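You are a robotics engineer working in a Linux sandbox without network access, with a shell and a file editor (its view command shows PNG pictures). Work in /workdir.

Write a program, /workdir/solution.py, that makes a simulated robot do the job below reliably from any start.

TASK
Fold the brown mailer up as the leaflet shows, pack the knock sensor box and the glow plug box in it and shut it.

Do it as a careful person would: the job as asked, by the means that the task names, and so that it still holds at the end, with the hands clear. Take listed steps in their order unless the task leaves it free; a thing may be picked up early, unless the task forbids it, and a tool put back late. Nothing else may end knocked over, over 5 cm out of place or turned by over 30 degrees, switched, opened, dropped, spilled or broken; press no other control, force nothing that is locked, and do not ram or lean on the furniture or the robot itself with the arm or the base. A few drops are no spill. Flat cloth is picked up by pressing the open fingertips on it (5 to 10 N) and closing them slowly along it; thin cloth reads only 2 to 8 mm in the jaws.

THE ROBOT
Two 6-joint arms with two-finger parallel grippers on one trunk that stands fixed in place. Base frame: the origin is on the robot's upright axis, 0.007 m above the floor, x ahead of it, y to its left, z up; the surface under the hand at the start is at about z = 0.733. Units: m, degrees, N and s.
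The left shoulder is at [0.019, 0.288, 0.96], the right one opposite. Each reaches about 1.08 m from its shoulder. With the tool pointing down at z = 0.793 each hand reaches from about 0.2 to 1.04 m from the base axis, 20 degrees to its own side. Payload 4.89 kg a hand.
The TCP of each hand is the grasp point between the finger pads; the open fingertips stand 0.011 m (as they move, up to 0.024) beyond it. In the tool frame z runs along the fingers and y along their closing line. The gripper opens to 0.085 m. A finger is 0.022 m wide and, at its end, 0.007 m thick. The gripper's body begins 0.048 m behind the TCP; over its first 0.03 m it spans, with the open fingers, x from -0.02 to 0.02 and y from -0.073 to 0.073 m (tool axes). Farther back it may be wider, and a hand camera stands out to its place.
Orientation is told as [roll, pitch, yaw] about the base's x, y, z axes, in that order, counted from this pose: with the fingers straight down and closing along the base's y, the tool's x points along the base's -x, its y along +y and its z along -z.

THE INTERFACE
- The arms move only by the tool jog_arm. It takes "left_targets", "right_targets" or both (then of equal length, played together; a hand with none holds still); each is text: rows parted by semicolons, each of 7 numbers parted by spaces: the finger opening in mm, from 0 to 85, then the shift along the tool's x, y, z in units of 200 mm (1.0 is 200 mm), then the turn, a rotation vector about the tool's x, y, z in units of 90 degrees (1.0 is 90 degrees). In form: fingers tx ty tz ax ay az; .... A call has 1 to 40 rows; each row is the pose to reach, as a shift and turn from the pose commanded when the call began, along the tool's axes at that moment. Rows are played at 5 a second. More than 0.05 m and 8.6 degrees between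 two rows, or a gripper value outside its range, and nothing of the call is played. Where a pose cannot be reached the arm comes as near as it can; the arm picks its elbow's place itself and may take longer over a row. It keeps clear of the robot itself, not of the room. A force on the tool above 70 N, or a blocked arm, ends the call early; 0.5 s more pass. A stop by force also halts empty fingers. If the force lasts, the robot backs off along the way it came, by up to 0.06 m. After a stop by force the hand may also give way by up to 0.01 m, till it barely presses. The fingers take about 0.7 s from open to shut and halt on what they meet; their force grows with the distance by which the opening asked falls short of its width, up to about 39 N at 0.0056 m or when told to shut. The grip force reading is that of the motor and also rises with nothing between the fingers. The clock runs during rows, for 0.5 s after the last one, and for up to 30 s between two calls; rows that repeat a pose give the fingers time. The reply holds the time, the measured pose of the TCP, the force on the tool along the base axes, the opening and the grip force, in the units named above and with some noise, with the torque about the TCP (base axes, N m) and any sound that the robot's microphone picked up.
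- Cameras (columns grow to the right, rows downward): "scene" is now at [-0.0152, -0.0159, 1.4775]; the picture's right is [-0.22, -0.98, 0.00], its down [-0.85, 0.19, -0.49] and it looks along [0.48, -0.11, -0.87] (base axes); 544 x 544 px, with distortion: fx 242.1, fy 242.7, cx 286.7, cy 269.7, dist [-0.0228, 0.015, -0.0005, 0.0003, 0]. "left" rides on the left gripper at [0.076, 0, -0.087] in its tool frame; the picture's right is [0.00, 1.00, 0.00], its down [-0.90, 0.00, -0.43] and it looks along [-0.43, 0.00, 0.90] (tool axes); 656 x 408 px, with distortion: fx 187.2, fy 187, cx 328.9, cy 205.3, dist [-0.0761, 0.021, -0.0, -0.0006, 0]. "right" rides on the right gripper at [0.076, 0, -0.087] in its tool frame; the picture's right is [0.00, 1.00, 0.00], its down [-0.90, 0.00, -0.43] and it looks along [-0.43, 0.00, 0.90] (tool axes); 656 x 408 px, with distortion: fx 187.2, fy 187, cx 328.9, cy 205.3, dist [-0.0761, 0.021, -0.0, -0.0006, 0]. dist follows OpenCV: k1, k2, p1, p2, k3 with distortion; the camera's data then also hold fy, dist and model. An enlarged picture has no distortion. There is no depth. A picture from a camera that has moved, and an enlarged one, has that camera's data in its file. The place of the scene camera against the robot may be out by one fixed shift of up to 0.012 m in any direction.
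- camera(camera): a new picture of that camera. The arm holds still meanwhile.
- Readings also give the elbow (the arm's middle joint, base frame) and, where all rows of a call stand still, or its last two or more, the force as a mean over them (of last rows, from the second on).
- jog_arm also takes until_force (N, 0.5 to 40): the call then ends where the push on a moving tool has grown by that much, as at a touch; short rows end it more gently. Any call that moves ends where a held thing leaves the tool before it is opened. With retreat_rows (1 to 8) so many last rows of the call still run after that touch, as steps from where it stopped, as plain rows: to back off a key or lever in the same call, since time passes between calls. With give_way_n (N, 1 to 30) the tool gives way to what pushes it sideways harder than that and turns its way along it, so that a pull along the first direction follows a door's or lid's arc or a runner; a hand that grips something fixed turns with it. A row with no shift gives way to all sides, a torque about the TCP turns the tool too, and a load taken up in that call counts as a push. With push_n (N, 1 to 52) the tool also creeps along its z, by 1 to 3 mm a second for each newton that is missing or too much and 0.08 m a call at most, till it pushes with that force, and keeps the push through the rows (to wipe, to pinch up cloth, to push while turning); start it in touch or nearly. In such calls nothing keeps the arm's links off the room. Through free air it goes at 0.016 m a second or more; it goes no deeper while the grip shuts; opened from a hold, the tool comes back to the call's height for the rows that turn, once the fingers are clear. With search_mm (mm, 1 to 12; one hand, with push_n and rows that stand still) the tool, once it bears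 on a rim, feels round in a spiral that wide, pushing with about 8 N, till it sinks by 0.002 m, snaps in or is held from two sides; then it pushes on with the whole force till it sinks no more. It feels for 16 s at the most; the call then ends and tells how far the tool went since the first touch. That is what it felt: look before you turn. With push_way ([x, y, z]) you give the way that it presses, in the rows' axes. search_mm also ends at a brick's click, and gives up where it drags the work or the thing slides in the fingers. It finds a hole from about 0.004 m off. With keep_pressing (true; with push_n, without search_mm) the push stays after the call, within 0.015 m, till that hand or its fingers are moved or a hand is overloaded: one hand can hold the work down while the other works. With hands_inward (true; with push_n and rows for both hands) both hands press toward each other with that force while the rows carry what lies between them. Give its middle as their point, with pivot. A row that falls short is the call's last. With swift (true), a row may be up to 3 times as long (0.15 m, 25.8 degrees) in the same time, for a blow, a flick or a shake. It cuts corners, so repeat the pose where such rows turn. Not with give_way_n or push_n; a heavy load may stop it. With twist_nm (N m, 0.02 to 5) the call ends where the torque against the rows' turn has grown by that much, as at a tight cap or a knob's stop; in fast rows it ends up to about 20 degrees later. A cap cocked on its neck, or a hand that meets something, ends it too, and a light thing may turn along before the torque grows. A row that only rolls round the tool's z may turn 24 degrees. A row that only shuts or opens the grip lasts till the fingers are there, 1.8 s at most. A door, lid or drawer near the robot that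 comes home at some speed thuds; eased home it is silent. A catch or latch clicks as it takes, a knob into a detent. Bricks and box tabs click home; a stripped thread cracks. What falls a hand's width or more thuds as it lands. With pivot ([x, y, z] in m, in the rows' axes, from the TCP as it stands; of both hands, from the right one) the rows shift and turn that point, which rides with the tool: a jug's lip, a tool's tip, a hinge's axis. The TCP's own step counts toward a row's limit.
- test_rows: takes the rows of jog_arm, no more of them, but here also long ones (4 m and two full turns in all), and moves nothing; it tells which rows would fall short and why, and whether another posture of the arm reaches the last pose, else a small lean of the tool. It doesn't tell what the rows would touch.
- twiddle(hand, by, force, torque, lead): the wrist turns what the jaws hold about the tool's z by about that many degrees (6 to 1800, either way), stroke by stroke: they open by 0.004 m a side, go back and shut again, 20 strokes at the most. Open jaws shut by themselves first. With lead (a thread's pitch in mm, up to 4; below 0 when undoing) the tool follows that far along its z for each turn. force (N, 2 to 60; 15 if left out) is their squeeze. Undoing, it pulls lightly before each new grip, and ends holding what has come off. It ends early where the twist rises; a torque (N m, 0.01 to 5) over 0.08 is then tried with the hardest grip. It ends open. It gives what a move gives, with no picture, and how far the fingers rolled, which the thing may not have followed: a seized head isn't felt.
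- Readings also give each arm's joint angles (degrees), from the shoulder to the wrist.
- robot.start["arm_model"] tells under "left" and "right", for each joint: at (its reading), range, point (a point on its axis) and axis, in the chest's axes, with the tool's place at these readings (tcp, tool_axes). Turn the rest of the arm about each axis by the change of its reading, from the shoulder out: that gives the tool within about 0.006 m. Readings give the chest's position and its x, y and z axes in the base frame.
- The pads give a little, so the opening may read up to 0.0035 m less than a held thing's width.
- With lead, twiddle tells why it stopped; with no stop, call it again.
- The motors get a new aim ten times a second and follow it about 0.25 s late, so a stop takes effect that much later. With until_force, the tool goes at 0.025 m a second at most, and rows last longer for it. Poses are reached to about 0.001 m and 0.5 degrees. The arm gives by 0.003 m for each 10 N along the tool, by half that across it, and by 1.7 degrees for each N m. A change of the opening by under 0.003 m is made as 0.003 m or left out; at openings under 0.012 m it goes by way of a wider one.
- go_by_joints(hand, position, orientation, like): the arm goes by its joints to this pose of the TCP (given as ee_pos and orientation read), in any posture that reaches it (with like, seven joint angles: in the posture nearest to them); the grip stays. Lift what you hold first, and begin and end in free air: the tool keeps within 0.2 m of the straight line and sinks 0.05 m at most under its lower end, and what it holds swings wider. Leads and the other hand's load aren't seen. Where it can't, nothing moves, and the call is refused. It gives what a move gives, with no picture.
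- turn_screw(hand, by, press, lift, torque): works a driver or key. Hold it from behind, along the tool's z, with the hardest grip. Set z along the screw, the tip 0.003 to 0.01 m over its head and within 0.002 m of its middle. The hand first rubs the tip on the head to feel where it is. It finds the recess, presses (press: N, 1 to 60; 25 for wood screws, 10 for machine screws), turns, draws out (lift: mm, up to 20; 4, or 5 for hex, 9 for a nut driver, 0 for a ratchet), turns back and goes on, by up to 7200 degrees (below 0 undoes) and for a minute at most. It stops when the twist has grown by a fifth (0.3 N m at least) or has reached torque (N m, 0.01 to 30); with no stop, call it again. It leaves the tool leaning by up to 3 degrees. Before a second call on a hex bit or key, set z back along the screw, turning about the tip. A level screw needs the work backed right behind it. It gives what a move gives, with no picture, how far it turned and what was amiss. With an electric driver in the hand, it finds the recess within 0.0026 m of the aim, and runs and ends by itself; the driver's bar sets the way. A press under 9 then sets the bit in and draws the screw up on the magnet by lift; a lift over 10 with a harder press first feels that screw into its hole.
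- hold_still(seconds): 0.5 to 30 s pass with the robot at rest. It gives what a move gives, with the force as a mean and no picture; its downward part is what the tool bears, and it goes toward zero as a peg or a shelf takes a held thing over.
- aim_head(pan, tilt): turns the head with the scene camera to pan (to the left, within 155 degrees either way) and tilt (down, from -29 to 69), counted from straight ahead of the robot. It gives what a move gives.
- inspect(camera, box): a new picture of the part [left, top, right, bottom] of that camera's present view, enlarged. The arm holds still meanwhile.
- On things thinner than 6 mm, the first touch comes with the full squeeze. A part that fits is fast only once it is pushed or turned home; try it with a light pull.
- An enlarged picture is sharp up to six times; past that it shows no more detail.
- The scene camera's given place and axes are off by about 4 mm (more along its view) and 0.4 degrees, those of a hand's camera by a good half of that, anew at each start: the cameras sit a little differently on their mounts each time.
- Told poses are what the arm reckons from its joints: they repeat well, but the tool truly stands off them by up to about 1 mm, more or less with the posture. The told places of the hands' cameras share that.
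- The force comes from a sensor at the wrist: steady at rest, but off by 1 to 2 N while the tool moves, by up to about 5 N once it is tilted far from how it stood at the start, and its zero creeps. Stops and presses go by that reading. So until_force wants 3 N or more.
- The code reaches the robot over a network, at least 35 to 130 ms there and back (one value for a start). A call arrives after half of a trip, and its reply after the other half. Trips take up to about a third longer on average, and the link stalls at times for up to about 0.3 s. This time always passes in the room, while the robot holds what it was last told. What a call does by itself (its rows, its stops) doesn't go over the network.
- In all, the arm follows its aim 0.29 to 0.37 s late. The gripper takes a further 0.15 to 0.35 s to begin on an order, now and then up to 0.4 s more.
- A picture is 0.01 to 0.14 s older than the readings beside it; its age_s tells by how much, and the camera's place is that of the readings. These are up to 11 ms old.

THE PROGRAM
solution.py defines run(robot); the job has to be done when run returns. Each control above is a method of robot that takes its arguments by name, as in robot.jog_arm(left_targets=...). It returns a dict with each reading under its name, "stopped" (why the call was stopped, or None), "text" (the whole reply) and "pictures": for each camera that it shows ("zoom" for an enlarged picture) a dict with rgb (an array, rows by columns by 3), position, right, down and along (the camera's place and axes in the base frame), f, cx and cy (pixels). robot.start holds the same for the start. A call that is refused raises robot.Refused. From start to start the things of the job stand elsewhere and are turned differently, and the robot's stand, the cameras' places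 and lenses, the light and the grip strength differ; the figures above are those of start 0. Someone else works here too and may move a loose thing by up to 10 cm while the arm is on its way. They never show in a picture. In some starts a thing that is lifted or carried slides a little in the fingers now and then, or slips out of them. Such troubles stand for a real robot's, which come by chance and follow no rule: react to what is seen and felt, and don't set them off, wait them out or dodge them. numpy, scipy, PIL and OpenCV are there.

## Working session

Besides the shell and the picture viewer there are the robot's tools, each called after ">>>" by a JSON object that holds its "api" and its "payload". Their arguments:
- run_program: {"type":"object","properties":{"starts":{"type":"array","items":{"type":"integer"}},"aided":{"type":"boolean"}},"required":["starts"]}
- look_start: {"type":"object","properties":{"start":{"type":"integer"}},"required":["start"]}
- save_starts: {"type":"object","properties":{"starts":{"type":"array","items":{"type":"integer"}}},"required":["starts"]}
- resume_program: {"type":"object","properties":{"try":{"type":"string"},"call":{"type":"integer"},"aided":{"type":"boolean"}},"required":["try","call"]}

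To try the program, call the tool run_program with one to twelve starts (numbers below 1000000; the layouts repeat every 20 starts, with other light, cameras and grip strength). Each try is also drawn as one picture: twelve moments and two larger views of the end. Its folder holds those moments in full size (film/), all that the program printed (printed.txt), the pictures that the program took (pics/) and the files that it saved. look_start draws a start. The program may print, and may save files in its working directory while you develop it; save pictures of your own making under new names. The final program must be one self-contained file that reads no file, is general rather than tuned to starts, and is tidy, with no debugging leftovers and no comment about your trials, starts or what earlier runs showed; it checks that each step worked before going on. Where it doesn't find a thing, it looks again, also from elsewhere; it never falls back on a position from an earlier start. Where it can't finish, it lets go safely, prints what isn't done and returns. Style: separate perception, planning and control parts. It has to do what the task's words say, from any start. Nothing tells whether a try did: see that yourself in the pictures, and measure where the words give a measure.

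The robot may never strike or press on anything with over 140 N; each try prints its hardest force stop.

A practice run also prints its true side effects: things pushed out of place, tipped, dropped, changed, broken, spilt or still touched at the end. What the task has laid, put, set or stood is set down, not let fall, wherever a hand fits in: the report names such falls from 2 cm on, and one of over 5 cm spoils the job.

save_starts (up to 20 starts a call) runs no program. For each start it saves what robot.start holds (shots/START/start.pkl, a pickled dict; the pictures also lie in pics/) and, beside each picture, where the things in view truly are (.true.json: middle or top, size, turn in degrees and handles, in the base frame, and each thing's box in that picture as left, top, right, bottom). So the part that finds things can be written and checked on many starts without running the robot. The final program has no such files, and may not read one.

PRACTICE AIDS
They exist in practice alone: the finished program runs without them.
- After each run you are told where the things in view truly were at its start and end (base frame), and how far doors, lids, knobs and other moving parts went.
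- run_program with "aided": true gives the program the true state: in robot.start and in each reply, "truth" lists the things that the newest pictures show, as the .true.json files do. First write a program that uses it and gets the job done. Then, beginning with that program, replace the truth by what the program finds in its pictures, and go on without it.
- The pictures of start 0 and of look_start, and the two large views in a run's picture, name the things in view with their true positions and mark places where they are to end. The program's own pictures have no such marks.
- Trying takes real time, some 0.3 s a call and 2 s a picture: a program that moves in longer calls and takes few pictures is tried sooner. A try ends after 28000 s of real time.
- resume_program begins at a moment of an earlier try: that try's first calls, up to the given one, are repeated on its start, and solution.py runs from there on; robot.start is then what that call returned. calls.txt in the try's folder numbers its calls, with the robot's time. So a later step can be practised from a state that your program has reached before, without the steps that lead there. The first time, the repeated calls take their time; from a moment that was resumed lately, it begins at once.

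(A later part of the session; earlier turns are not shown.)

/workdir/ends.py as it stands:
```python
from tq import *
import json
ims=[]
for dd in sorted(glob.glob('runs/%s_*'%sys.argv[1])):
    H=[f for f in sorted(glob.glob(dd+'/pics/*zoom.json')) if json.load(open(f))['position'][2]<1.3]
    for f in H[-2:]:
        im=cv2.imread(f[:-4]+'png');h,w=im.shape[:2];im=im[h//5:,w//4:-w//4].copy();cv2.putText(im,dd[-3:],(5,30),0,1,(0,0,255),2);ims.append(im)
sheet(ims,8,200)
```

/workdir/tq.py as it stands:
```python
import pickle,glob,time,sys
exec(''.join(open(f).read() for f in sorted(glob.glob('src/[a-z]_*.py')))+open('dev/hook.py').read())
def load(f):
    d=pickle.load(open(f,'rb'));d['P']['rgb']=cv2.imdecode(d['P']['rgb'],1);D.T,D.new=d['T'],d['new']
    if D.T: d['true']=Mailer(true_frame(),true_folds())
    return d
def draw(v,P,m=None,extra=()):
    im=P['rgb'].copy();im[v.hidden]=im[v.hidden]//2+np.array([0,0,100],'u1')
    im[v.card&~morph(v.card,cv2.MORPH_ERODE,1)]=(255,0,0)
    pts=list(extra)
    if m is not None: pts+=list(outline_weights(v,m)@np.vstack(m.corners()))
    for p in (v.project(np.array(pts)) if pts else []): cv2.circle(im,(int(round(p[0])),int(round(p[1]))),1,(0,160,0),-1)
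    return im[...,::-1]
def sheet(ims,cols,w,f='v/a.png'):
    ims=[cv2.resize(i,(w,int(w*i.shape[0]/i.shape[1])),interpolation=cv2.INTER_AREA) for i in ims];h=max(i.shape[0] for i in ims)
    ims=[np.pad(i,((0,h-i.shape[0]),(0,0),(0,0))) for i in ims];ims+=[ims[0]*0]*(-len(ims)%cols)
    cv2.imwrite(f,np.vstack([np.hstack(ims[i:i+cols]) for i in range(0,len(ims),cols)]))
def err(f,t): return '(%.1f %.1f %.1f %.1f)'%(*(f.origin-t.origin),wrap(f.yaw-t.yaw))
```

View /workdir/v/a.png

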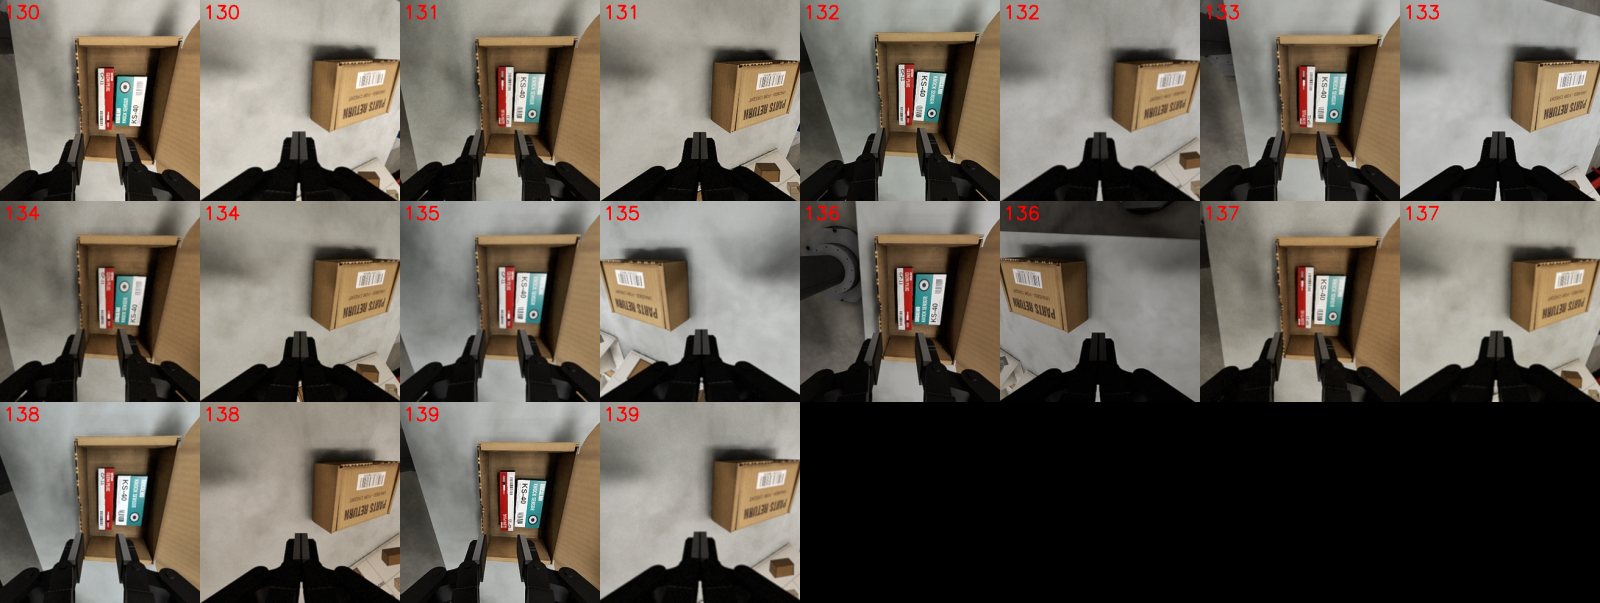

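View /workdir/runs/078_start131/film.png

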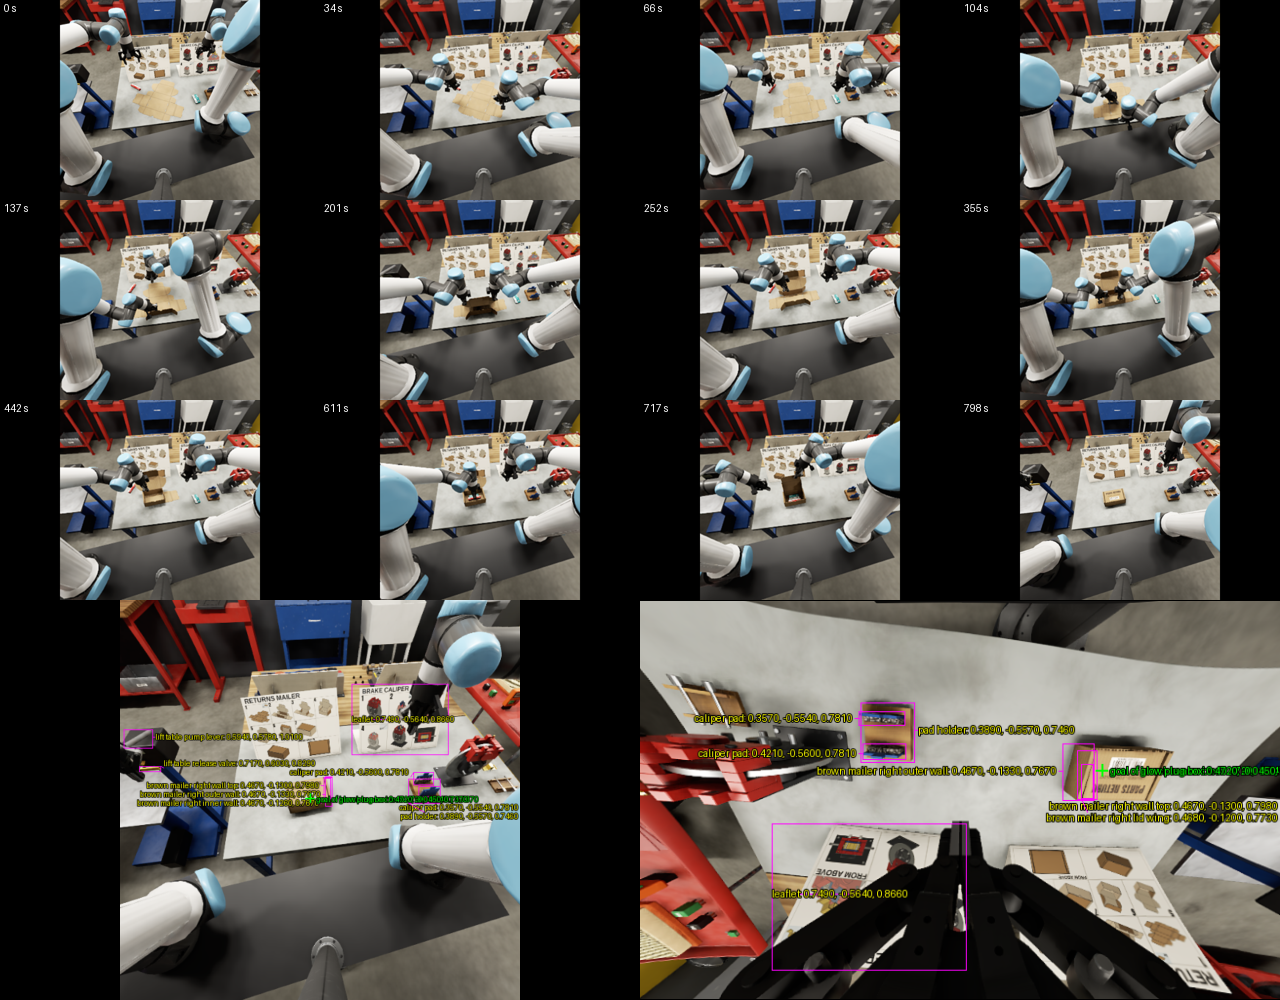

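>>> {"api": "run_program", "payload": {"starts": [140,141,142,143,144,145,146,147,148,149]}}

```text
start 140: the program ran to its end; ended at 777 s after 377 calls; force stops 0; side effects: none; picture: runs/079_start140/film.png
truly, at the start (base frame, m): brown mailer middle [0.509, -0.042, 0.735], turned -157.0 degrees; knock sensor box middle [0.483, -0.344, 0.742], turned -44.0 degrees; brown mailer inside top [0.511, -0.046, 0.736], turned -157.0 degrees; glow plug box middle [0.629, 0.207, 0.744], turned 34.0 degrees; brown mailer left front ear middle [0.577, 0.08, 0.735], turned to -0.0 degrees (shut 90.0, open 0.0); brown mailer left inner wall middle [0.684, 0.031, 0.735], turned to 0.0 degrees (shut 90.0, open 0.0); brown mailer left wall top middle [0.652, 0.018, 0.735], turned to 0.0 degrees (shut 90.0, open 0.0); brown mailer left outer wall middle [0.62, 0.004, 0.735], turned to -0.0 degrees (shut 90.0, open 0.0); brown mailer tuck flap middle [0.608, -0.279, 0.735], turned to -0.0 degrees (shut 90.0, open 0.0); brown mailer front wall middle [0.475, 0.039, 0.735], turned to 0.0 degrees (shut 90.0, open 0.0); caliper pad middle [0.575, -0.578, 0.781], turned 87.0 degrees; caliper pad middle [0.512, -0.574, 0.781], turned -93.0 degrees; pad holder middle [0.544, -0.576, 0.745], turned -93.0 degrees; lift table pump lever middle [0.697, 0.567, 1.009], turned to -0.0 degrees (shut 0.0, open 28.0); brown mailer lid middle [0.576, -0.203, 0.735], turned to -0.0 degrees (shut 90.0, open 0.0); brown mailer left back ear middle [0.644, -0.08, 0.735], turned to 0.0 degrees (shut 90.0, open 0.0)
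truly, at the end (base frame, m): brown mailer middle [0.508, -0.101, 0.735], turned -91.0 degrees; brown mailer inside top [0.512, -0.101, 0.736], turned -91.0 degrees; glow plug box middle [0.483, -0.1, 0.747], turned -91.0 degrees; lift table pump lever middle [0.697, 0.567, 1.009], turned to -0.0 degrees (shut 0.0, open 28.0); brown mailer right wall top middle [0.506, -0.186, 0.798], turned to 90.8 degrees (shut 90.0, open 0.0); caliper pad middle [0.512, -0.574, 0.781], turned -93.0 degrees; brown mailer right front ear middle [0.474, -0.185, 0.765], turned to 89.5 degrees (shut 90.0, open 0.0); brown mailer right outer wall middle [0.506, -0.189, 0.766], turned to 89.6 degrees (shut 90.0, open 0.0); brown mailer right lid wing middle [0.507, -0.177, 0.772], turned to 93.0 degrees (shut 90.0, open 0.0); caliper pad middle [0.575, -0.578, 0.781], turned 87.0 degrees; brown mailer right inner wall middle [0.506, -0.182, 0.767], turned to 88.5 degrees (shut 90.0, open 0.0); brown mailer right back ear middle [0.537, -0.187, 0.764], turned to 89.5 degrees (shut 90.0, open 0.0); pad holder middle [0.544, -0.576, 0.745], turned -93.0 degrees; brown mailer lid middle [0.508, -0.101, 0.795], turned to 91.2 degrees (shut 90.0, open 0.0); brown mailer front wall middle [0.451, -0.1, 0.766], turned to 89.2 degrees (shut 90.0, open 0.0); brown mailer tuck flap middle [0.454, -0.1, 0.765], turned to 88.4 degrees (shut 90.0, open 0.0)
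truly, parts that move: brown mailer left front ear turns from 90 (shut) to 0 (open) degrees: -0 at the start, -78.9 to 149.6 on the way, 89.5 at the end; brown mailer left inner wall turns from 90 (shut) to 0 (open) degrees: 0 at the start, 0 to 138.7 on the way, 89.3 at the end; brown mailer left wall top turns from 90 (shut) to 0 (open) degrees: 0 at the start, -3 to 91.5 on the way, 90.1 at the end; brown mailer left outer wall turns from 90 (shut) to 0 (open) degrees: -0 at the start, -0 to 90.4 on the way, 89.6 at the end; brown mailer tuck flap turns from 90 (shut) to 0 (open) degrees: -0 at the start, -0 to 111.6 on the way, 88.4 at the end; brown mailer front wall turns from 90 (shut) to 0 (open) degrees: 0 at the start, 0 to 161.8 on the way, 89.2 at the end; lift table pump lever turns from 0 (shut) to 28 (open) degrees: -0 at the start, -0 to -0 on the way, -0 at the end; brown mailer lid turns from 90 (shut) to 0 (open) degrees: -0 at the start, -75.3 to 91.2 on the way, 91.2 at the end
The mailer is folded, packed and shut.

start 141: the program ran to its end; ended at 721 s after 357 calls; force stops 0; side effects: none; picture: runs/079_start141/film.png
truly, at the start (base frame, m): brown mailer middle [0.396, 0.028, 0.746], turned -88.0 degrees; knock sensor box middle [0.561, -0.322, 0.753], turned -127.0 degrees; brown mailer inside top [0.4, 0.028, 0.747], turned -88.0 degrees; glow plug box middle [0.612, 0.285, 0.755], turned -60.0 degrees; leaflet middle [0.773, -0.489, 0.877], turned -97.0 degrees; lift table pump lever middle [0.633, 0.655, 1.02], turned to -0.0 degrees (shut 0.0, open 28.0); leaflet middle [0.832, 0.009, 0.877], turned -90.0 degrees; brown mailer right lid wing middle [0.573, -0.067, 0.746], turned to 0.0 degrees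 (shut 90.0, open 0.0); brown mailer left lid wing middle [0.567, 0.133, 0.746], turned to 0.0 degrees (shut 90.0, open 0.0); brown mailer right back ear middle [0.486, -0.08, 0.746], turned to 0.0 degrees (shut 90.0, open 0.0); caliper pad middle [0.445, -0.481, 0.792], turned 83.0 degrees; brown mailer left back ear middle [0.479, 0.14, 0.746], turned to 0.0 degrees (shut 90.0, open 0.0); brown mailer tuck flap middle [0.653, 0.036, 0.746], turned to -0.0 degrees (shut 90.0, open 0.0); brown mailer right inner wall middle [0.401, -0.161, 0.746], turned to 0.0 degrees (shut 90.0, open 0.0); brown mailer lid middle [0.57, 0.033, 0.746], turned to -0.0 degrees (shut 90.0, open 0.0); brown mailer right wall top middle [0.4, -0.127, 0.746], turned to 0.0 degrees (shut 90.0, open 0.0)
truly, at the end (base frame, m): brown mailer middle [0.479, 0.001, 0.746], turned -91.0 degrees; knock sensor box middle [0.492, 0.001, 0.756], turned -90.0 degrees; brown mailer inside top [0.483, 0.001, 0.747], turned -91.0 degrees; glow plug box middle [0.455, 0.001, 0.758], turned -91.0 degrees; caliper pad middle [0.445, -0.481, 0.792], turned 83.0 degrees; caliper pad middle [0.381, -0.473, 0.792], turned -97.0 degrees; lift table pump lever middle [0.633, 0.655, 1.02], turned to -0.0 degrees (shut 0.0, open 28.0); pad holder middle [0.413, -0.477, 0.756], turned -97.0 degrees; brown mailer left wall top middle [0.48, 0.086, 0.809], turned to 89.9 degrees (shut 90.0, open 0.0); brown mailer right wall top middle [0.478, -0.084, 0.809], turned to 90.3 degrees (shut 90.0, open 0.0); leaflet middle [0.773, -0.489, 0.877], turned -97.0 degrees; brown mailer left outer wall middle [0.48, 0.089, 0.777], turned to 89.6 degrees (shut 90.0, open 0.0); brown mailer left front ear middle [0.448,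 0.086, 0.776], turned to 89.5 degrees (shut 90.0, open 0.0); brown mailer right outer wall middle [0.478, -0.088, 0.777], turned to 89.6 degrees (shut 90.0, open 0.0); brown mailer right front ear middle [0.446, -0.084, 0.776], turned to 89.5 degrees (shut 90.0, open 0.0); brown mailer left inner wall middle [0.48, 0.082, 0.778], turned to 89.4 degrees (shut 90.0, open 0.0)
truly, parts that move: lift table pump lever turns from 0 (shut) to 28 (open) degrees: -0 at the start, -0 to -0 on the way, -0 at the end; brown mailer right lid wing turns from 90 (shut) to 0 (open) degrees: 0 at the start, -0.7 to 159.1 on the way, 93.5 at the end; brown mailer left lid wing turns from 90 (shut) to 0 (open) degrees: 0 at the start, -0.3 to 158.8 on the way, 93.5 at the end; brown mailer right back ear turns from 90 (shut) to 0 (open) degrees: 0 at the start, -78.8 to 147 on the way, 89.5 at the end; brown mailer left back ear turns from 90 (shut) to 0 (open) degrees: 0 at the start, -78.8 to 147.7 on the way, 89.5 at the end; brown mailer tuck flap turns from 90 (shut) to 0 (open) degrees: -0 at the start, -0.1 to 112.5 on the way, 88.4 at the end; brown mailer right inner wall turns from 90 (shut) to 0 (open) degrees: 0 at the start, 0 to 135.3 on the way, 89 at the end; brown mailer lid turns from 90 (shut) to 0 (open) degrees: -0 at the start, -76.1 to 91.2 on the way, 91.2 at the end
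The mailer is folded, packed and shut.

start 142: the program ran to its end; ended at 859 s after 425 calls; force stops 0; side effects: none; picture: runs/079_start142/film.png
truly, at the start (base frame, m): brown mailer middle [0.435, -0.027, 0.735], turned -122.0 degrees; knock sensor box middle [0.472, -0.336, 0.742], turned -69.0 degrees; brown mailer inside top [0.438, -0.029, 0.736], turned -122.0 degrees; glow plug box middle [0.497, 0.257, 0.744], turned 68.0 degrees; leaflet middle [0.8, -0.446, 0.866], turned -89.0 degrees; brown mailer left inner wall middle [0.536, 0.133, 0.735], turned to 0.0 degrees (shut 90.0, open 0.0); brown mailer left wall top middle [0.517, 0.104, 0.735], turned to 0.0 degrees (shut 90.0, open 0.0); brown mailer left outer wall middle [0.499, 0.075, 0.735], turned to -0.0 degrees (shut 90.0, open 0.0); caliper pad middle [0.474, -0.481, 0.781], turned 91.0 degrees; brown mailer left front ear middle [0.42, 0.112, 0.735], turned to -0.0 degrees (shut 90.0, open 0.0); brown mailer left back ear middle [0.567, 0.02, 0.735], turned to 0.0 degrees (shut 90.0, open 0.0); pad holder middle [0.442, -0.481, 0.745], turned -89.0 degrees; caliper pad middle [0.41, -0.481, 0.781], turned -89.0 degrees; brown mailer left lid wing middle [0.636, -0.036, 0.735], turned to 0.0 degrees (shut 90.0, open 0.0); brown mailer front wall middle [0.36, 0.02, 0.735], turned to 0.0 degrees (shut 90.0, open 0.0); leaflet middle [0.806, 0.0, 0.866], turned -90.0 degrees
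truly, at the end (base frame, m): brown mailer middle [0.467, 0.0, 0.735], turned -90.0 degrees; knock sensor box middle [0.483, 0.001, 0.745], turned -90.0 degrees; brown mailer inside top [0.471, 0.0, 0.736], turned -90.0 degrees; glow plug box middle [0.441, -0.001, 0.747], turned 89.0 degrees; lift table pump lever middle [0.513, 0.67, 1.01], turned to -0.0 degrees (shut 0.0, open 28.0); caliper pad middle [0.41, -0.481, 0.781], turned -89.0 degrees; caliper pad middle [0.474, -0.481, 0.781], turned 91.0 degrees; pad holder middle [0.442, -0.481, 0.745], turned -89.0 degrees; brown mailer left wall top middle [0.468, 0.085, 0.798], turned to 92.4 degrees (shut 90.0, open 0.0); brown mailer right wall top middle [0.467, -0.085, 0.798], turned to 89.7 degrees (shut 90.0, open 0.0); brown mailer left outer wall middle [0.468, 0.088, 0.767], turned to 89.6 degrees (shut 90.0, open 0.0); brown mailer right outer wall middle [0.467, -0.089, 0.767], turned to 89.6 degrees (shut 90.0, open 0.0); brown mailer left front ear middle [0.436, 0.085, 0.765], turned to 89.5 degrees (shut 90.0, open 0.0); brown mailer right front ear middle [0.435, -0.085, 0.765], turned to 89.5 degrees (shut 90.0, open 0.0); brown mailer right inner wall middle [0.467, -0.082, 0.767], turned to 89.6 degrees (shut 90.0, open 0.0); brown mailer left inner wall middle [0.468, 0.081, 0.767], turned to 87.0 degrees (shut 90.0, open 0.0)
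truly, parts that move: brown mailer left inner wall turns from 90 (shut) to 0 (open) degrees: 0 at the start, 0 to 134.5 on the way, 87 at the end; brown mailer left wall top turns from 90 (shut) to 0 (open) degrees: 0 at the start, -2.9 to 93.8 on the way, 92.4 at the end; brown mailer left outer wall turns from 90 (shut) to 0 (open) degrees: -0 at the start, -0 to 90.4 on the way, 89.6 at the end; brown mailer left front ear turns from 90 (shut) to 0 (open) degrees: -0 at the start, -78.9 to 150.7 on the way, 89.5 at the end; brown mailer left back ear turns from 90 (shut) to 0 (open) degrees: 0 at the start, -78.8 to 147.1 on the way, 89.5 at the end; brown mailer left lid wing turns from 90 (shut) to 0 (open) degrees: 0 at the start, -0.3 to 157.6 on the way, 92.9 at the end; brown mailer front wall turns from 90 (shut) to 0 (open) degrees: 0 at the start, 0 to 161.8 on the way, 89.3 at the end; lift table pump lever turns from 0 (shut) to 28 (open) degrees: -0 at the start, -0 to -0 on the way, -0 at the end
The mailer is folded, packed and shut.

start 143: the program ran to its end; ended at 773 s after 362 calls; force stops 0; side effects: none; picture: runs/079_start143/film.png
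truly, at the start (base frame, m): brown mailer middle [0.533, 0.097, 0.741], turned -52.0 degrees; knock sensor box middle [0.542, -0.254, 0.749], turned -136.0 degrees; brown mailer inside top [0.536, 0.1, 0.743], turned -52.0 degrees; glow plug box middle [0.482, 0.349, 0.75], turned 38.0 degrees; brown mailer right inner wall middle [0.649, -0.052, 0.741], turned to 0.0 degrees (shut 90.0, open 0.0); brown mailer right front ear middle [0.532, -0.043, 0.741], turned to -0.0 degrees (shut 90.0, open 0.0); brown mailer right wall top middle [0.628, -0.025, 0.741], turned to 0.0 degrees (shut 90.0, open 0.0); brown mailer right outer wall middle [0.607, 0.003, 0.741], turned to -0.0 degrees (shut 90.0, open 0.0); caliper pad middle [0.585, -0.376, 0.787], turned -87.0 degrees; caliper pad middle [0.649, -0.373, 0.787], turned 93.0 degrees; pad holder middle [0.617, -0.375, 0.752], turned -87.0 degrees; brown mailer right back ear middle [0.669, 0.064, 0.741], turned to 0.0 degrees (shut 90.0, open 0.0); brown mailer front wall middle [0.464, 0.043, 0.741], turned to 0.0 degrees (shut 90.0, open 0.0); brown mailer left lid wing middle [0.609, 0.284, 0.741], turned to 0.0 degrees (shut 90.0, open 0.0); lift table pump lever middle [0.637, 0.779, 1.016], turned to -0.0 degrees (shut 0.0, open 28.0); brown mailer tuck flap middle [0.736, 0.256, 0.741], turned to -0.0 degrees (shut 90.0, open 0.0)
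truly, at the end (base frame, m): brown mailer middle [0.509, 0.096, 0.741], turned -87.0 degrees; knock sensor box middle [0.524, 0.098, 0.752], turned -86.0 degrees; brown mailer inside top [0.513, 0.096, 0.743], turned -87.0 degrees; glow plug box middle [0.486, 0.094, 0.753], turned -88.0 degrees; caliper pad middle [0.585, -0.376, 0.787], turned -87.0 degrees; brown mailer left wall top middle [0.506, 0.181, 0.804], turned to 90.0 degrees (shut 90.0, open 0.0); caliper pad middle [0.649, -0.373, 0.787], turned 93.0 degrees; pad holder middle [0.617, -0.375, 0.752], turned -87.0 degrees; brown mailer left front ear middle [0.474, 0.18, 0.772], turned to 89.5 degrees (shut 90.0, open 0.0); brown mailer left outer wall middle [0.505, 0.185, 0.773], turned to 89.6 degrees (shut 90.0, open 0.0); brown mailer left lid wing middle [0.507, 0.172, 0.779], turned to 93.9 degrees (shut 90.0, open 0.0); brown mailer left inner wall middle [0.506, 0.177, 0.773], turned to 89.3 degrees (shut 90.0, open 0.0); brown mailer left back ear middle [0.536, 0.183, 0.771], turned to 89.5 degrees (shut 90.0, open 0.0); brown mailer lid middle [0.51, 0.096, 0.802], turned to 90.9 degrees (shut 90.0, open 0.0); brown mailer front wall middle [0.452, 0.094, 0.772], turned to 89.2 degrees (shut 90.0, open 0.0); brown mailer tuck flap middle [0.455, 0.094, 0.772], turned to 88.7 degrees (shut 90.0, open 0.0)
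truly, parts that move: brown mailer right inner wall turns from 90 (shut) to 0 (open) degrees: 0 at the start, 0 to 136.2 on the way, 88.9 at the end; brown mailer right front ear turns from 90 (shut) to 0 (open) degrees: -0 at the start, -78.9 to 149 on the way, 89.5 at the end; brown mailer right wall top turns from 90 (shut) to 0 (open) degrees: 0 at the start, -3 to 91.5 on the way, 90.5 at the end; brown mailer right outer wall turns from 90 (shut) to 0 (open) degrees: -0 at the start, -0 to 90.4 on the way, 89.6 at the end; brown mailer right back ear turns from 90 (shut) to 0 (open) degrees: 0 at the start, -78.8 to 145.5 on the way, 89.5 at the end; brown mailer front wall turns from 90 (shut) to 0 (open) degrees: 0 at the start, 0 to 161.8 on the way, 89.2 at the end; brown mailer left lid wing turns from 90 (shut) to 0 (open) degrees: 0 at the start, -1.9 to 159.6 on the way, 93.9 at the end; lift table pump lever turns from 0 (shut) to 28 (open) degrees: -0 at the start, -0 to -0 on the way, -0 at the end
The mailer is folded, packed and shut.

start 144: the program ran to its end; ended at 742 s after 363 calls; force stops 0; side effects: none; picture: runs/079_start144/film.png
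truly, at the start (base frame, m): brown mailer middle [0.486, -0.109, 0.743], turned -76.0 degrees; knock sensor box middle [0.513, -0.382, 0.751], turned 170.0 degrees; brown mailer inside top [0.49, -0.108, 0.745], turned -76.0 degrees; glow plug box middle [0.542, 0.242, 0.752], turned -169.0 degrees; brown mailer left lid wing middle [0.63, 0.031, 0.743], turned to 0.0 degrees (shut 90.0, open 0.0); caliper pad middle [0.519, -0.576, 0.789], turned 88.0 degrees; brown mailer left back ear middle [0.542, 0.019, 0.743], turned to 0.0 degrees (shut 90.0, open 0.0); caliper pad middle [0.455, -0.574, 0.789], turned -92.0 degrees; pad holder middle [0.487, -0.575, 0.754], turned -92.0 degrees; brown mailer lid middle [0.655, -0.066, 0.743], turned to -0.0 degrees (shut 90.0, open 0.0); brown mailer tuck flap middle [0.735, -0.046, 0.743], turned to -0.0 degrees (shut 90.0, open 0.0); leaflet middle [0.881, -0.014, 0.875], turned -89.0 degrees; brown mailer back wall middle [0.571, -0.087, 0.743], turned to -0.0 degrees (shut 90.0, open 0.0); brown mailer left wall top middle [0.447, 0.041, 0.743], turned to 0.0 degrees (shut 90.0, open 0.0); brown mailer left outer wall middle [0.456, 0.007, 0.743], turned to -0.0 degrees (shut 90.0, open 0.0); brown mailer right inner wall middle [0.533, -0.293, 0.743], turned to 0.0 degrees (shut 90.0, open 0.0)
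truly, at the end (base frame, m): brown mailer middle [0.498, -0.083, 0.743], turned -90.0 degrees; knock sensor box middle [0.513, -0.084, 0.754], turned -90.0 degrees; brown mailer inside top [0.502, -0.083, 0.745], turned -90.0 degrees; glow plug box middle [0.473, -0.084, 0.755], turned 91.0 degrees; lift table pump lever middle [0.609, 0.572, 1.018], turned to -0.0 degrees (shut 0.0, open 28.0); caliper pad middle [0.455, -0.574, 0.789], turned -92.0 degrees; caliper pad middle [0.519, -0.576, 0.789], turned 88.0 degrees; brown mailer right wall top middle [0.499, -0.168, 0.806], turned to 91.0 degrees (shut 90.0, open 0.0); pad holder middle [0.487, -0.575, 0.754], turned -92.0 degrees; brown mailer right front ear middle [0.467, -0.168, 0.774], turned to 89.5 degrees (shut 90.0, open 0.0); brown mailer right outer wall middle [0.499, -0.171, 0.775], turned to 89.6 degrees (shut 90.0, open 0.0); brown mailer right lid wing middle [0.499, -0.158, 0.782], turned to 93.9 degrees (shut 90.0, open 0.0); brown mailer right inner wall middle [0.499, -0.164, 0.775], turned to 88.3 degrees (shut 90.0, open 0.0); brown mailer right back ear middle [0.529, -0.168, 0.773], turned to 89.5 degrees (shut 90.0, open 0.0); brown mailer lid middle [0.498, -0.083, 0.805], turned to 90.5 degrees (shut 90.0, open 0.0); lift table release valve middle [0.73, 0.605, 0.837], turned to -0.0 degrees (shut 0.0, open 90.0)
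truly, parts that move: brown mailer left lid wing turns from 90 (shut) to 0 (open) degrees: 0 at the start, -0.4 to 157.3 on the way, 92.6 at the end; brown mailer left back ear turns from 90 (shut) to 0 (open) degrees: 0 at the start, -78.8 to 147.9 on the way, 89.5 at the end; brown mailer lid turns from 90 (shut) to 0 (open) degrees: -0 at the start, -76 to 90.5 on the way, 90.5 at the end; brown mailer tuck flap turns from 90 (shut) to 0 (open) degrees: -0 at the start, -0 to 111.8 on the way, 89.1 at the end; brown mailer back wall turns from 90 (shut) to 0 (open) degrees: -0 at the start, -0 to 123 on the way, 91.2 at the end; brown mailer left wall top turns from 90 (shut) to 0 (open) degrees: 0 at the start, -3.3 to 91.2 on the way, 90 at the end; brown mailer left outer wall turns from 90 (shut) to 0 (open) degrees: -0 at the start, -0 to 90.4 on the way, 89.6 at the end; brown mailer right inner wall turns from 90 (shut) to 0 (open) degrees: 0 at the start, 0 to 136.2 on the way, 88.3 at the end
The mailer is folded, packed and shut.

start 145: the program ran to its end; ended at 813 s after 393 calls; force stops 0; side effects: none; picture: runs/079_start145/film.png
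truly, at the start (base frame, m): brown mailer middle [0.481, -0.026, 0.734], turned -155.0 degrees; knock sensor box middle [0.373, -0.275, 0.741], turned 6.0 degrees; brown mailer inside top [0.482, -0.03, 0.735], turned -155.0 degrees; glow plug box middle [0.483, 0.246, 0.743], turned 129.0 degrees; brown mailer tuck flap middle [0.588, -0.26, 0.734], turned to -0.0 degrees (shut 90.0, open 0.0); brown mailer left front ear middle [0.545, 0.098, 0.734], turned to -0.0 degrees (shut 90.0, open 0.0); caliper pad middle [0.508, -0.511, 0.78], turned 90.0 degrees; brown mailer lid middle [0.553, -0.185, 0.734], turned to -0.0 degrees (shut 90.0, open 0.0); brown mailer right lid wing middle [0.462, -0.227, 0.734], turned to 0.0 degrees (shut 90.0, open 0.0); leaflet middle [0.834, -0.48, 0.865], turned -90.0 degrees; brown mailer left lid wing middle [0.645, -0.144, 0.734], turned to 0.0 degrees (shut 90.0, open 0.0); caliper pad middle [0.444, -0.512, 0.78], turned -90.0 degrees; pad holder middle [0.476, -0.511, 0.744], turned -90.0 degrees; brown mailer left wall top middle [0.622, 0.038, 0.734], turned to 0.0 degrees (shut 90.0, open 0.0); brown mailer left inner wall middle [0.653, 0.052, 0.734], turned to 0.0 degrees (shut 90.0, open 0.0); brown mailer front wall middle [0.444, 0.053, 0.734], turned to 0.0 degrees (shut 90.0, open 0.0)
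truly, at the end (base frame, m): brown mailer middle [0.467, -0.034, 0.734], turned -91.0 degrees; knock sensor box middle [0.484, -0.035, 0.744], turned 86.0 degrees; brown mailer inside top [0.471, -0.034, 0.735], turned -91.0 degrees; glow plug box middle [0.444, -0.031, 0.746], turned 88.0 degrees; lift table pump lever middle [0.557, 0.639, 1.008], turned to -0.0 degrees (shut 0.0, open 28.0); caliper pad middle [0.444, -0.512, 0.78], turned -90.0 degrees; caliper pad middle [0.508, -0.511, 0.78], turned 90.0 degrees; pad holder middle [0.476, -0.511, 0.744], turned -90.0 degrees; brown mailer right wall top middle [0.466, -0.119, 0.797], turned to 91.7 degrees (shut 90.0, open 0.0); brown mailer right outer wall middle [0.466, -0.122, 0.765], turned to 89.6 degrees (shut 90.0, open 0.0); brown mailer right front ear middle [0.434, -0.118, 0.764], turned to 89.5 degrees (shut 90.0, open 0.0); brown mailer right lid wing middle [0.467, -0.11, 0.771], turned to 91.3 degrees (shut 90.0, open 0.0); brown mailer right inner wall middle [0.466, -0.115, 0.765], turned to 87.6 degrees (shut 90.0, open 0.0); brown mailer right back ear middle [0.496, -0.119, 0.763], turned to 89.5 degrees (shut 90.0, open 0.0); lift table release valve middle [0.677, 0.677, 0.827], turned to -0.0 degrees (shut 0.0, open 90.0); brown mailer left wall top middle [0.469, 0.052, 0.797], turned to 88.5 degrees (shut 90.0, open 0.0)
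truly, parts that move: brown mailer tuck flap turns from 90 (shut) to 0 (open) degrees: -0 at the start, -0 to 112.3 on the way, 88.4 at the end; brown mailer left front ear turns from 90 (shut) to 0 (open) degrees: -0 at the start, -78.9 to 145.6 on the way, 89.5 at the end; brown mailer lid turns from 90 (shut) to 0 (open) degrees: -0 at the start, -76.8 to 91.2 on the way, 91.2 at the end; brown mailer right lid wing turns from 90 (shut) to 0 (open) degrees: 0 at the start, -1.3 to 155.6 on the way, 91.3 at the end; brown mailer left lid wing turns from 90 (shut) to 0 (open) degrees: 0 at the start, -1.2 to 159.2 on the way, 93.7 at the end; brown mailer left wall top turns from 90 (shut) to 0 (open) degrees: 0 at the start, -3.3 to 90 on the way, 88.5 at the end; brown mailer left inner wall turns from 90 (shut) to 0 (open) degrees: 0 at the start, 0 to 136.2 on the way, 90.9 at the end; brown mailer front wall turns from 90 (shut) to 0 (open) degrees: 0 at the start, 0 to 161.8 on the way, 89.2 at the end
The mailer is folded, packed and shut.

start 146: the program ran to its end; ended at 745 s after 352 calls; force stops 0; side effects: none; picture: runs/079_start146/film.png
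truly, at the start (base frame, m): brown mailer middle [0.53, -0.099, 0.733], turned -87.0 degrees; knock sensor box middle [0.659, -0.297, 0.741], turned 54.0 degrees; brown mailer inside top [0.534, -0.099, 0.735], turned -87.0 degrees; glow plug box middle [0.696, 0.119, 0.742], turned 123.0 degrees; brown mailer right inner wall middle [0.54, -0.288, 0.733], turned to 0.0 degrees (shut 90.0, open 0.0); brown mailer right wall top middle [0.538, -0.254, 0.733], turned to 0.0 degrees (shut 90.0, open 0.0); brown mailer right back ear middle [0.622, -0.205, 0.733], turned to 0.0 degrees (shut 90.0, open 0.0); brown mailer right outer wall middle [0.536, -0.219, 0.733], turned to -0.0 degrees (shut 90.0, open 0.0); caliper pad middle [0.636, -0.546, 0.779], turned 91.0 degrees; caliper pad middle [0.572, -0.547, 0.779], turned -89.0 degrees; brown mailer right lid wing middle [0.71, -0.19, 0.733], turned to 0.0 degrees (shut 90.0, open 0.0); pad holder middle [0.604, -0.546, 0.744], turned -89.0 degrees; brown mailer left inner wall middle [0.52, 0.089, 0.733], turned to 0.0 degrees (shut 90.0, open 0.0); brown mailer left wall top middle [0.522, 0.055, 0.733], turned to 0.0 degrees (shut 90.0, open 0.0); brown mailer right front ear middle [0.449, -0.214, 0.733], turned to -0.0 degrees (shut 90.0, open 0.0); brown mailer left outer wall middle [0.524, 0.02, 0.733], turned to -0.0 degrees (shut 90.0, open 0.0)
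truly, at the end (base frame, m): brown mailer middle [0.504, -0.063, 0.733], turned -91.0 degrees; knock sensor box middle [0.521, -0.063, 0.744], turned 91.0 degrees; brown mailer inside top [0.508, -0.063, 0.735], turned -91.0 degrees; glow plug box middle [0.48, -0.064, 0.745], turned 89.0 degrees; lift table pump lever middle [0.666, 0.605, 1.008], turned to -0.0 degrees (shut 0.0, open 28.0); caliper pad middle [0.572, -0.547, 0.779], turned -89.0 degrees; brown mailer right wall top middle [0.503, -0.148, 0.796], turned to 90.2 degrees (shut 90.0, open 0.0); caliper pad middle [0.636, -0.546, 0.779], turned 91.0 degrees; brown mailer right front ear middle [0.471, -0.148, 0.764], turned to 89.5 degrees (shut 90.0, open 0.0); brown mailer right outer wall middle [0.503, -0.152, 0.765], turned to 89.6 degrees (shut 90.0, open 0.0); pad holder middle [0.604, -0.546, 0.744], turned -89.0 degrees; brown mailer right lid wing middle [0.504, -0.139, 0.771], turned to 92.2 degrees (shut 90.0, open 0.0); brown mailer right inner wall middle [0.503, -0.145, 0.765], turned to 89.1 degrees (shut 90.0, open 0.0); brown mailer right back ear middle [0.534, -0.149, 0.763], turned to 89.5 degrees (shut 90.0, open 0.0); brown mailer lid middle [0.504, -0.063, 0.794], turned to 91.2 degrees (shut 90.0, open 0.0)
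truly, parts that move: brown mailer right inner wall turns from 90 (shut) to 0 (open) degrees: 0 at the start, 0 to 134.1 on the way, 89.1 at the end; brown mailer right wall top turns from 90 (shut) to 0 (open) degrees: 0 at the start, -3 to 91.8 on the way, 90.2 at the end; brown mailer right back ear turns from 90 (shut) to 0 (open) degrees: 0 at the start, -78.8 to 147.4 on the way, 89.5 at the end; brown mailer right outer wall turns from 90 (shut) to 0 (open) degrees: -0 at the start, -0 to 90.4 on the way, 89.6 at the end; brown mailer right lid wing turns from 90 (shut) to 0 (open) degrees: 0 at the start, -2 to 156.5 on the way, 92.2 at the end; brown mailer left inner wall turns from 90 (shut) to 0 (open) degrees: 0 at the start, 0 to 135.8 on the way, 86.2 at the end; brown mailer left wall top turns from 90 (shut) to 0 (open) degrees: 0 at the start, -2.9 to 94.8 on the way, 93.1 at the end; brown mailer right front ear turns from 90 (shut) to 0 (open) degrees: -0 at the start, -78.9 to 146.7 on the way, 89.5 at the end
The mailer is folded, packed and shut.

start 147: the program ran to its end; ended at 825 s after 396 calls; force stops 0; side effects: none; picture: runs/079_start147/film.png
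truly, at the start (base frame, m): brown mailer middle [0.728, 0.071, 0.75], turned -37.0 degrees; knock sensor box middle [0.793, -0.299, 0.758], turned -10.0 degrees; brown mailer inside top [0.731, 0.074, 0.752], turned -37.0 degrees; glow plug box middle [0.61, 0.31, 0.759], turned -40.0 degrees; brown mailer left inner wall middle [0.577, 0.185, 0.75], turned to 0.0 degrees (shut 90.0, open 0.0); brown mailer left wall top middle [0.604, 0.164, 0.75], turned to 0.0 degrees (shut 90.0, open 0.0); brown mailer left back ear middle [0.692, 0.207, 0.75], turned to 0.0 degrees (shut 90.0, open 0.0); brown mailer left outer wall middle [0.632, 0.143, 0.75], turned to -0.0 degrees (shut 90.0, open 0.0); brown mailer left lid wing middle [0.753, 0.271, 0.75], turned to 0.0 degrees (shut 90.0, open 0.0); brown mailer left front ear middle [0.588, 0.068, 0.75], turned to -0.0 degrees (shut 90.0, open 0.0); brown mailer back wall middle [0.781, 0.142, 0.75], turned to -0.0 degrees (shut 90.0, open 0.0); brown mailer lid middle [0.833, 0.211, 0.75], turned to -0.0 degrees (shut 90.0, open 0.0)
truly, at the end (base frame, m): brown mailer middle [0.641, 0.044, 0.75], turned -90.0 degrees; knock sensor box middle [0.657, 0.042, 0.761], turned 90.0 degrees; brown mailer inside top [0.645, 0.044, 0.752], turned -90.0 degrees; glow plug box middle [0.616, 0.045, 0.762], turned -90.0 degrees; brown mailer left wall top middle [0.642, 0.129, 0.813], turned to 90.7 degrees (shut 90.0, open 0.0); brown mailer left front ear middle [0.61, 0.129, 0.781], turned to 89.5 degrees (shut 90.0, open 0.0)
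truly, parts that move: brown mailer left inner wall turns from 90 (shut) to 0 (open) degrees: 0 at the start, 0 to 136.5 on the way, 88.6 at the end; brown mailer left wall top turns from 90 (shut) to 0 (open) degrees: 0 at the start, -3 to 92 on the way, 90.7 at the end; brown mailer left back ear turns from 90 (shut) to 0 (open) degrees: 0 at the start, -78.8 to 144.5 on the way, 89.5 at the end; brown mailer left outer wall turns from 90 (shut) to 0 (open) degrees: -0 at the start, -0 to 90.5 on the way, 89.6 at the end; brown mailer left lid wing turns from 90 (shut) to 0 (open) degrees: 0 at the start, -1.5 to 159.9 on the way, 94.1 at the end; brown mailer left front ear turns from 90 (shut) to 0 (open) degrees: -0 at the start, -78.9 to 147.2 on the way, 89.5 at the end; brown mailer back wall turns from 90 (shut) to 0 (open) degrees: -0 at the start, -0 to 122.6 on the way, 91.2 at the end; brown mailer lid turns from 90 (shut) to 0 (open) degrees: -0 at the start, -75.5 to 91.2 on the way, 91.2 at the end
The mailer is folded, packed and shut.

start 148: the program ran to its end; ended at 773 s after 380 calls; force stops 0; side effects: none; picture: runs/079_start148/film.png
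truly, at the start (base frame, m): brown mailer middle [0.509, -0.02, 0.75], turned -66.0 degrees; knock sensor box middle [0.393, -0.31, 0.758], turned 142.0 degrees; brown mailer inside top [0.513, -0.019, 0.752], turned -66.0 degrees; glow plug box middle [0.465, 0.264, 0.759], turned -14.0 degrees; brown mailer left lid wing middle [0.628, 0.142, 0.75], turned to 0.0 degrees (shut 90.0, open 0.0); brown mailer left back ear middle [0.544, 0.115, 0.75], turned to 0.0 degrees (shut 90.0, open 0.0); brown mailer right inner wall middle [0.586, -0.193, 0.75], turned to 0.0 degrees (shut 90.0, open 0.0); brown mailer right wall top middle [0.572, -0.162, 0.75], turned to 0.0 degrees (shut 90.0, open 0.0); brown mailer right outer wall middle [0.558, -0.13, 0.75], turned to -0.0 degrees (shut 90.0, open 0.0); brown mailer right front ear middle [0.475, -0.156, 0.75], turned to -0.0 degrees (shut 90.0, open 0.0); brown mailer lid middle [0.668, 0.051, 0.75], turned to 0.0 degrees (shut 90.0, open 0.0); brown mailer back wall middle [0.59, 0.016, 0.75], turned to 0.0 degrees (shut 90.0, open 0.0); brown mailer left wall top middle [0.446, 0.121, 0.75], turned to -0.0 degrees (shut 90.0, open 0.0); brown mailer left outer wall middle [0.46, 0.089, 0.75], turned to -0.0 degrees (shut 90.0, open 0.0); brown mailer left inner wall middle [0.432, 0.153, 0.75], turned to -0.0 degrees (shut 90.0, open 0.0); brown mailer right back ear middle [0.633, -0.085, 0.75], turned to 0.0 degrees (shut 90.0, open 0.0)
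truly, at the end (base frame, m): brown mailer middle [0.494, -0.061, 0.75], turned -90.0 degrees; knock sensor box middle [0.51, -0.064, 0.761], turned -89.0 degrees; brown mailer inside top [0.498, -0.061, 0.752], turned -90.0 degrees; glow plug box middle [0.47, -0.064, 0.762], turned -89.0 degrees; lift table pump lever middle [0.647, 0.595, 1.025], turned to -0.0 degrees (shut 0.0, open 28.0); caliper pad middle [0.409, -0.536, 0.796], turned -96.0 degrees; caliper pad middle [0.473, -0.543, 0.796], turned 84.0 degrees; pad holder middle [0.441, -0.54, 0.761], turned -96.0 degrees; brown mailer right wall top middle [0.494, -0.147, 0.813], turned to 90.9 degrees (shut 90.0, open 0.0); brown mailer right front ear middle [0.462, -0.147, 0.781], turned to 89.5 degrees (shut 90.0, open 0.0); brown mailer right outer wall middle [0.494, -0.15, 0.782], turned to 89.6 degrees (shut 90.0, open 0.0); brown mailer right lid wing middle [0.495, -0.137, 0.788], turned to 92.1 degrees (shut 90.0, open 0.0); brown mailer right inner wall middle [0.494, -0.143, 0.782], turned to 88.5 degrees (shut 90.0, open 0.0); brown mailer right back ear middle [0.525, -0.146, 0.78], turned to 89.5 degrees (shut 90.0, open 0.0); brown mailer lid middle [0.494, -0.061, 0.811], turned to 91.3 degrees (shut 90.0, open 0.0)
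truly, parts that move: brown mailer left lid wing turns from 90 (shut) to 0 (open) degrees: 0 at the start, -0.1 to 161.1 on the way, 95 at the end; brown mailer left back ear turns from 90 (shut) to 0 (open) degrees: 0 at the start, -78.8 to 148.5 on the way, 89.5 at the end; brown mailer right inner wall turns from 90 (shut) to 0 (open) degrees: 0 at the start, 0 to 136.2 on the way, 88.5 at the end; brown mailer right wall top turns from 90 (shut) to 0 (open) degrees: 0 at the start, -3.3 to 92.1 on the way, 90.9 at the end; brown mailer right outer wall turns from 90 (shut) to 0 (open) degrees: -0 at the start, -0 to 90.5 on the way, 89.6 at the end; brown mailer right front ear turns from 90 (shut) to 0 (open) degrees: -0 at the start, -78.9 to 147.5 on the way, 89.5 at the end; brown mailer lid turns from 90 (shut) to 0 (open) degrees: 0 at the start, -76.2 to 91.3 on the way, 91.3 at the end; brown mailer back wall turns from 90 (shut) to 0 (open) degrees: 0 at the start, 0 to 122.2 on the way, 91.1 at the end
The mailer is folded, packed and shut.

start 149: the program ran to its end; ended at 787 s after 361 calls; force stops 0; side effects: none; picture: runs/079_start149/film.png
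truly, at the start (base frame, m): brown mailer middle [0.519, 0.032, 0.739], turned -81.0 degrees; knock sensor box middle [0.517, -0.268, 0.747], turned 13.0 degrees; brown mailer inside top [0.523, 0.033, 0.741], turned -81.0 degrees; glow plug box middle [0.469, 0.327, 0.748], turned 121.0 degrees; brown mailer right inner wall middle [0.547, -0.155, 0.739], turned to 0.0 degrees (shut 90.0, open 0.0); brown mailer right wall top middle [0.542, -0.121, 0.739], turned to 0.0 degrees (shut 90.0, open 0.0); brown mailer right outer wall middle [0.537, -0.087, 0.739], turned to -0.0 degrees (shut 90.0, open 0.0); brown mailer right front ear middle [0.45, -0.09, 0.739], turned to -0.0 degrees (shut 90.0, open 0.0); brown mailer right back ear middle [0.621, -0.064, 0.739], turned to 0.0 degrees (shut 90.0, open 0.0); brown mailer left lid wing middle [0.676, 0.158, 0.739], turned to 0.0 degrees (shut 90.0, open 0.0); brown mailer left back ear middle [0.588, 0.154, 0.739], turned to 0.0 degrees (shut 90.0, open 0.0); brown mailer left inner wall middle [0.49, 0.219, 0.739], turned to 0.0 degrees (shut 90.0, open 0.0); caliper pad middle [0.499, -0.449, 0.785], turned -92.0 degrees; caliper pad middle [0.563, -0.451, 0.785], turned 88.0 degrees; brown mailer left wall top middle [0.495, 0.185, 0.739], turned to 0.0 degrees (shut 90.0, open 0.0); lift table pump lever middle [0.656, 0.696, 1.014], turned to -0.0 degrees (shut 0.0, open 28.0)
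truly, at the end (base frame, m): brown mailer middle [0.497, 0.039, 0.739], turned -90.0 degrees; knock sensor box middle [0.51, 0.042, 0.75], turned 90.0 degrees; brown mailer inside top [0.501, 0.039, 0.741], turned -90.0 degrees; glow plug box middle [0.473, 0.04, 0.751], turned 90.0 degrees; caliper pad middle [0.499, -0.449, 0.785], turned -92.0 degrees; caliper pad middle [0.563, -0.451, 0.785], turned 88.0 degrees; pad holder middle [0.531, -0.45, 0.75], turned -92.0 degrees; lift table pump lever middle [0.656, 0.696, 1.014], turned to -0.0 degrees (shut 0.0, open 28.0); brown mailer left wall top middle [0.497, 0.124, 0.803], turned to 89.3 degrees (shut 90.0, open 0.0); brown mailer left front ear middle [0.465, 0.124, 0.77], turned to 89.5 degrees (shut 90.0, open 0.0); brown mailer left outer wall middle [0.497, 0.127, 0.771], turned to 89.6 degrees (shut 90.0, open 0.0); brown mailer left inner wall middle [0.497, 0.12, 0.772], turned to 90.0 degrees (shut 90.0, open 0.0); brown mailer left lid wing middle [0.498, 0.114, 0.777], turned to 94.8 degrees (shut 90.0, open 0.0); brown mailer left back ear middle [0.528, 0.124, 0.769], turned to 89.5 degrees (shut 90.0, open 0.0)
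truly, parts that move: brown mailer right inner wall turns from 90 (shut) to 0 (open) degrees: 0 at the start, 0 to 137.1 on the way, 88.3 at the end; brown mailer right wall top turns from 90 (shut) to 0 (open) degrees: 0 at the start, -3.3 to 92.3 on the way, 91 at the end; brown mailer right outer wall turns from 90 (shut) to 0 (open) degrees: -0 at the start, -0 to 90.4 on the way, 89.6 at the end; brown mailer right front ear turns from 90 (shut) to 0 (open) degrees: -0 at the start, -78.9 to 151.2 on the way, 89.5 at the end; brown mailer right back ear turns from 90 (shut) to 0 (open) degrees: 0 at the start, -78.8 to 145.6 on the way, 89.5 at the end; brown mailer left lid wing turns from 90 (shut) to 0 (open) degrees: 0 at the start, -0.1 to 160.8 on the way, 94.8 at the end; brown mailer left back ear turns from 90 (shut) to 0 (open) degrees: 0 at the start, -78.8 to 146.7 on the way, 89.5 at the end; brown mailer left inner wall turns from 90 (shut) to 0 (open) degrees: 0 at the start, 0 to 138 on the way, 90 at the end
The mailer is folded, packed and shut.
```

```bash
cd /workdir && python3 ends.py 079; cmp solution.py dev/final078.py && cmp solution.py runs/079_start149/solution.py && echo same; grep -n "slipped out\|came down on" -B22 -A6 solution.py | sed -n 1,110p
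```

```text
same
1376-        hand, (touch, shift) = side.worker, side.drawing_clear(carton, frame)
1377-        self.go(hand, touch.drawn_back(180), touch.drawn_back(20), limit=12)
1378-        self.arms.press({hand: touch})
1379-        self.go(hand, self.arms.aim[hand].shifted(shift), step=5, until_force=15)
1380-        self.go(hand, self.arms.aim[hand].raised(60), step=15)
1381-        return frame.shifted(shift)
1382-
1383-    def aim_grip(self, side, carton, frame):
1384-        """Follows a lying box till the hand is over it; returns the pose that puts open fingers round it."""
1385-        self.stand_by()
1386-        for _ in range(TRIES):
1387-            if side.is_crowded(carton, frame):
1388-                frame = self.draw_clear(side, carton, frame)
1389-            expected, frame = frame, self.sight(side, carton, frame)
1390-            if frame.apart(expected, 0) < 8:
1391-                break
1392-        return side.round_carton(carton, frame, carton.width + 25)
1393-
1394-    def pick(self, hand, carton, grip):
1395-        """Grips a box across its width; returns the pose of the shut grip."""
1396-        self.go(hand, grip.drawn_back(100), grip.drawn_back(20))
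1397-        if self.go(hand, grip, step=5, until_force=8):
1398:            raise Trouble(f"a finger came down on the {carton.name}")
1399-        for width in (carton.width, carton.height):
1400-            self.go(hand, grip.opened(width - 3), wait=5)
1401-            if abs(self.arms.pose(hand).gap - width) < 2:
1402-                return grip.opened(width - 3)
1403-        raise Trouble(f"the {carton.name} is not between the fingers")
1404-
1405-    def carry(self, side, carton, grip, goal):
1406-        hand = side.worker
1407-        grip = self.pick(hand, carton, grip)
1408-        route = side.carry_route(grip, goal.opened(grip.gap))
1409-        for index, pose in enumerate(route):
1410-            try:
1411-                self.go(hand, pose, step=25, limit=12)
1412-            except Trouble:
1413-                self.go(hand, *route[:index][::-1], route[0], step=25)
1414-                self.set_down(hand, grip)
1415-                raise
1416-            if self.arms.pose(hand).gap < grip.gap + 1:
1417:                raise Trouble(f"the {carton.name} slipped out")
1418-        self.set_down(hand, goal.opened(grip.gap))
1419-
1420-    def set_down(self, hand, pose):
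1421-        self.go(hand, pose, step=4, until_force=5)
1422-        free = self.arms.aim[hand].opened(pose.gap + 8)
1423-        self.go(hand, *[free] * 5, free.raised(110), step=20)
```

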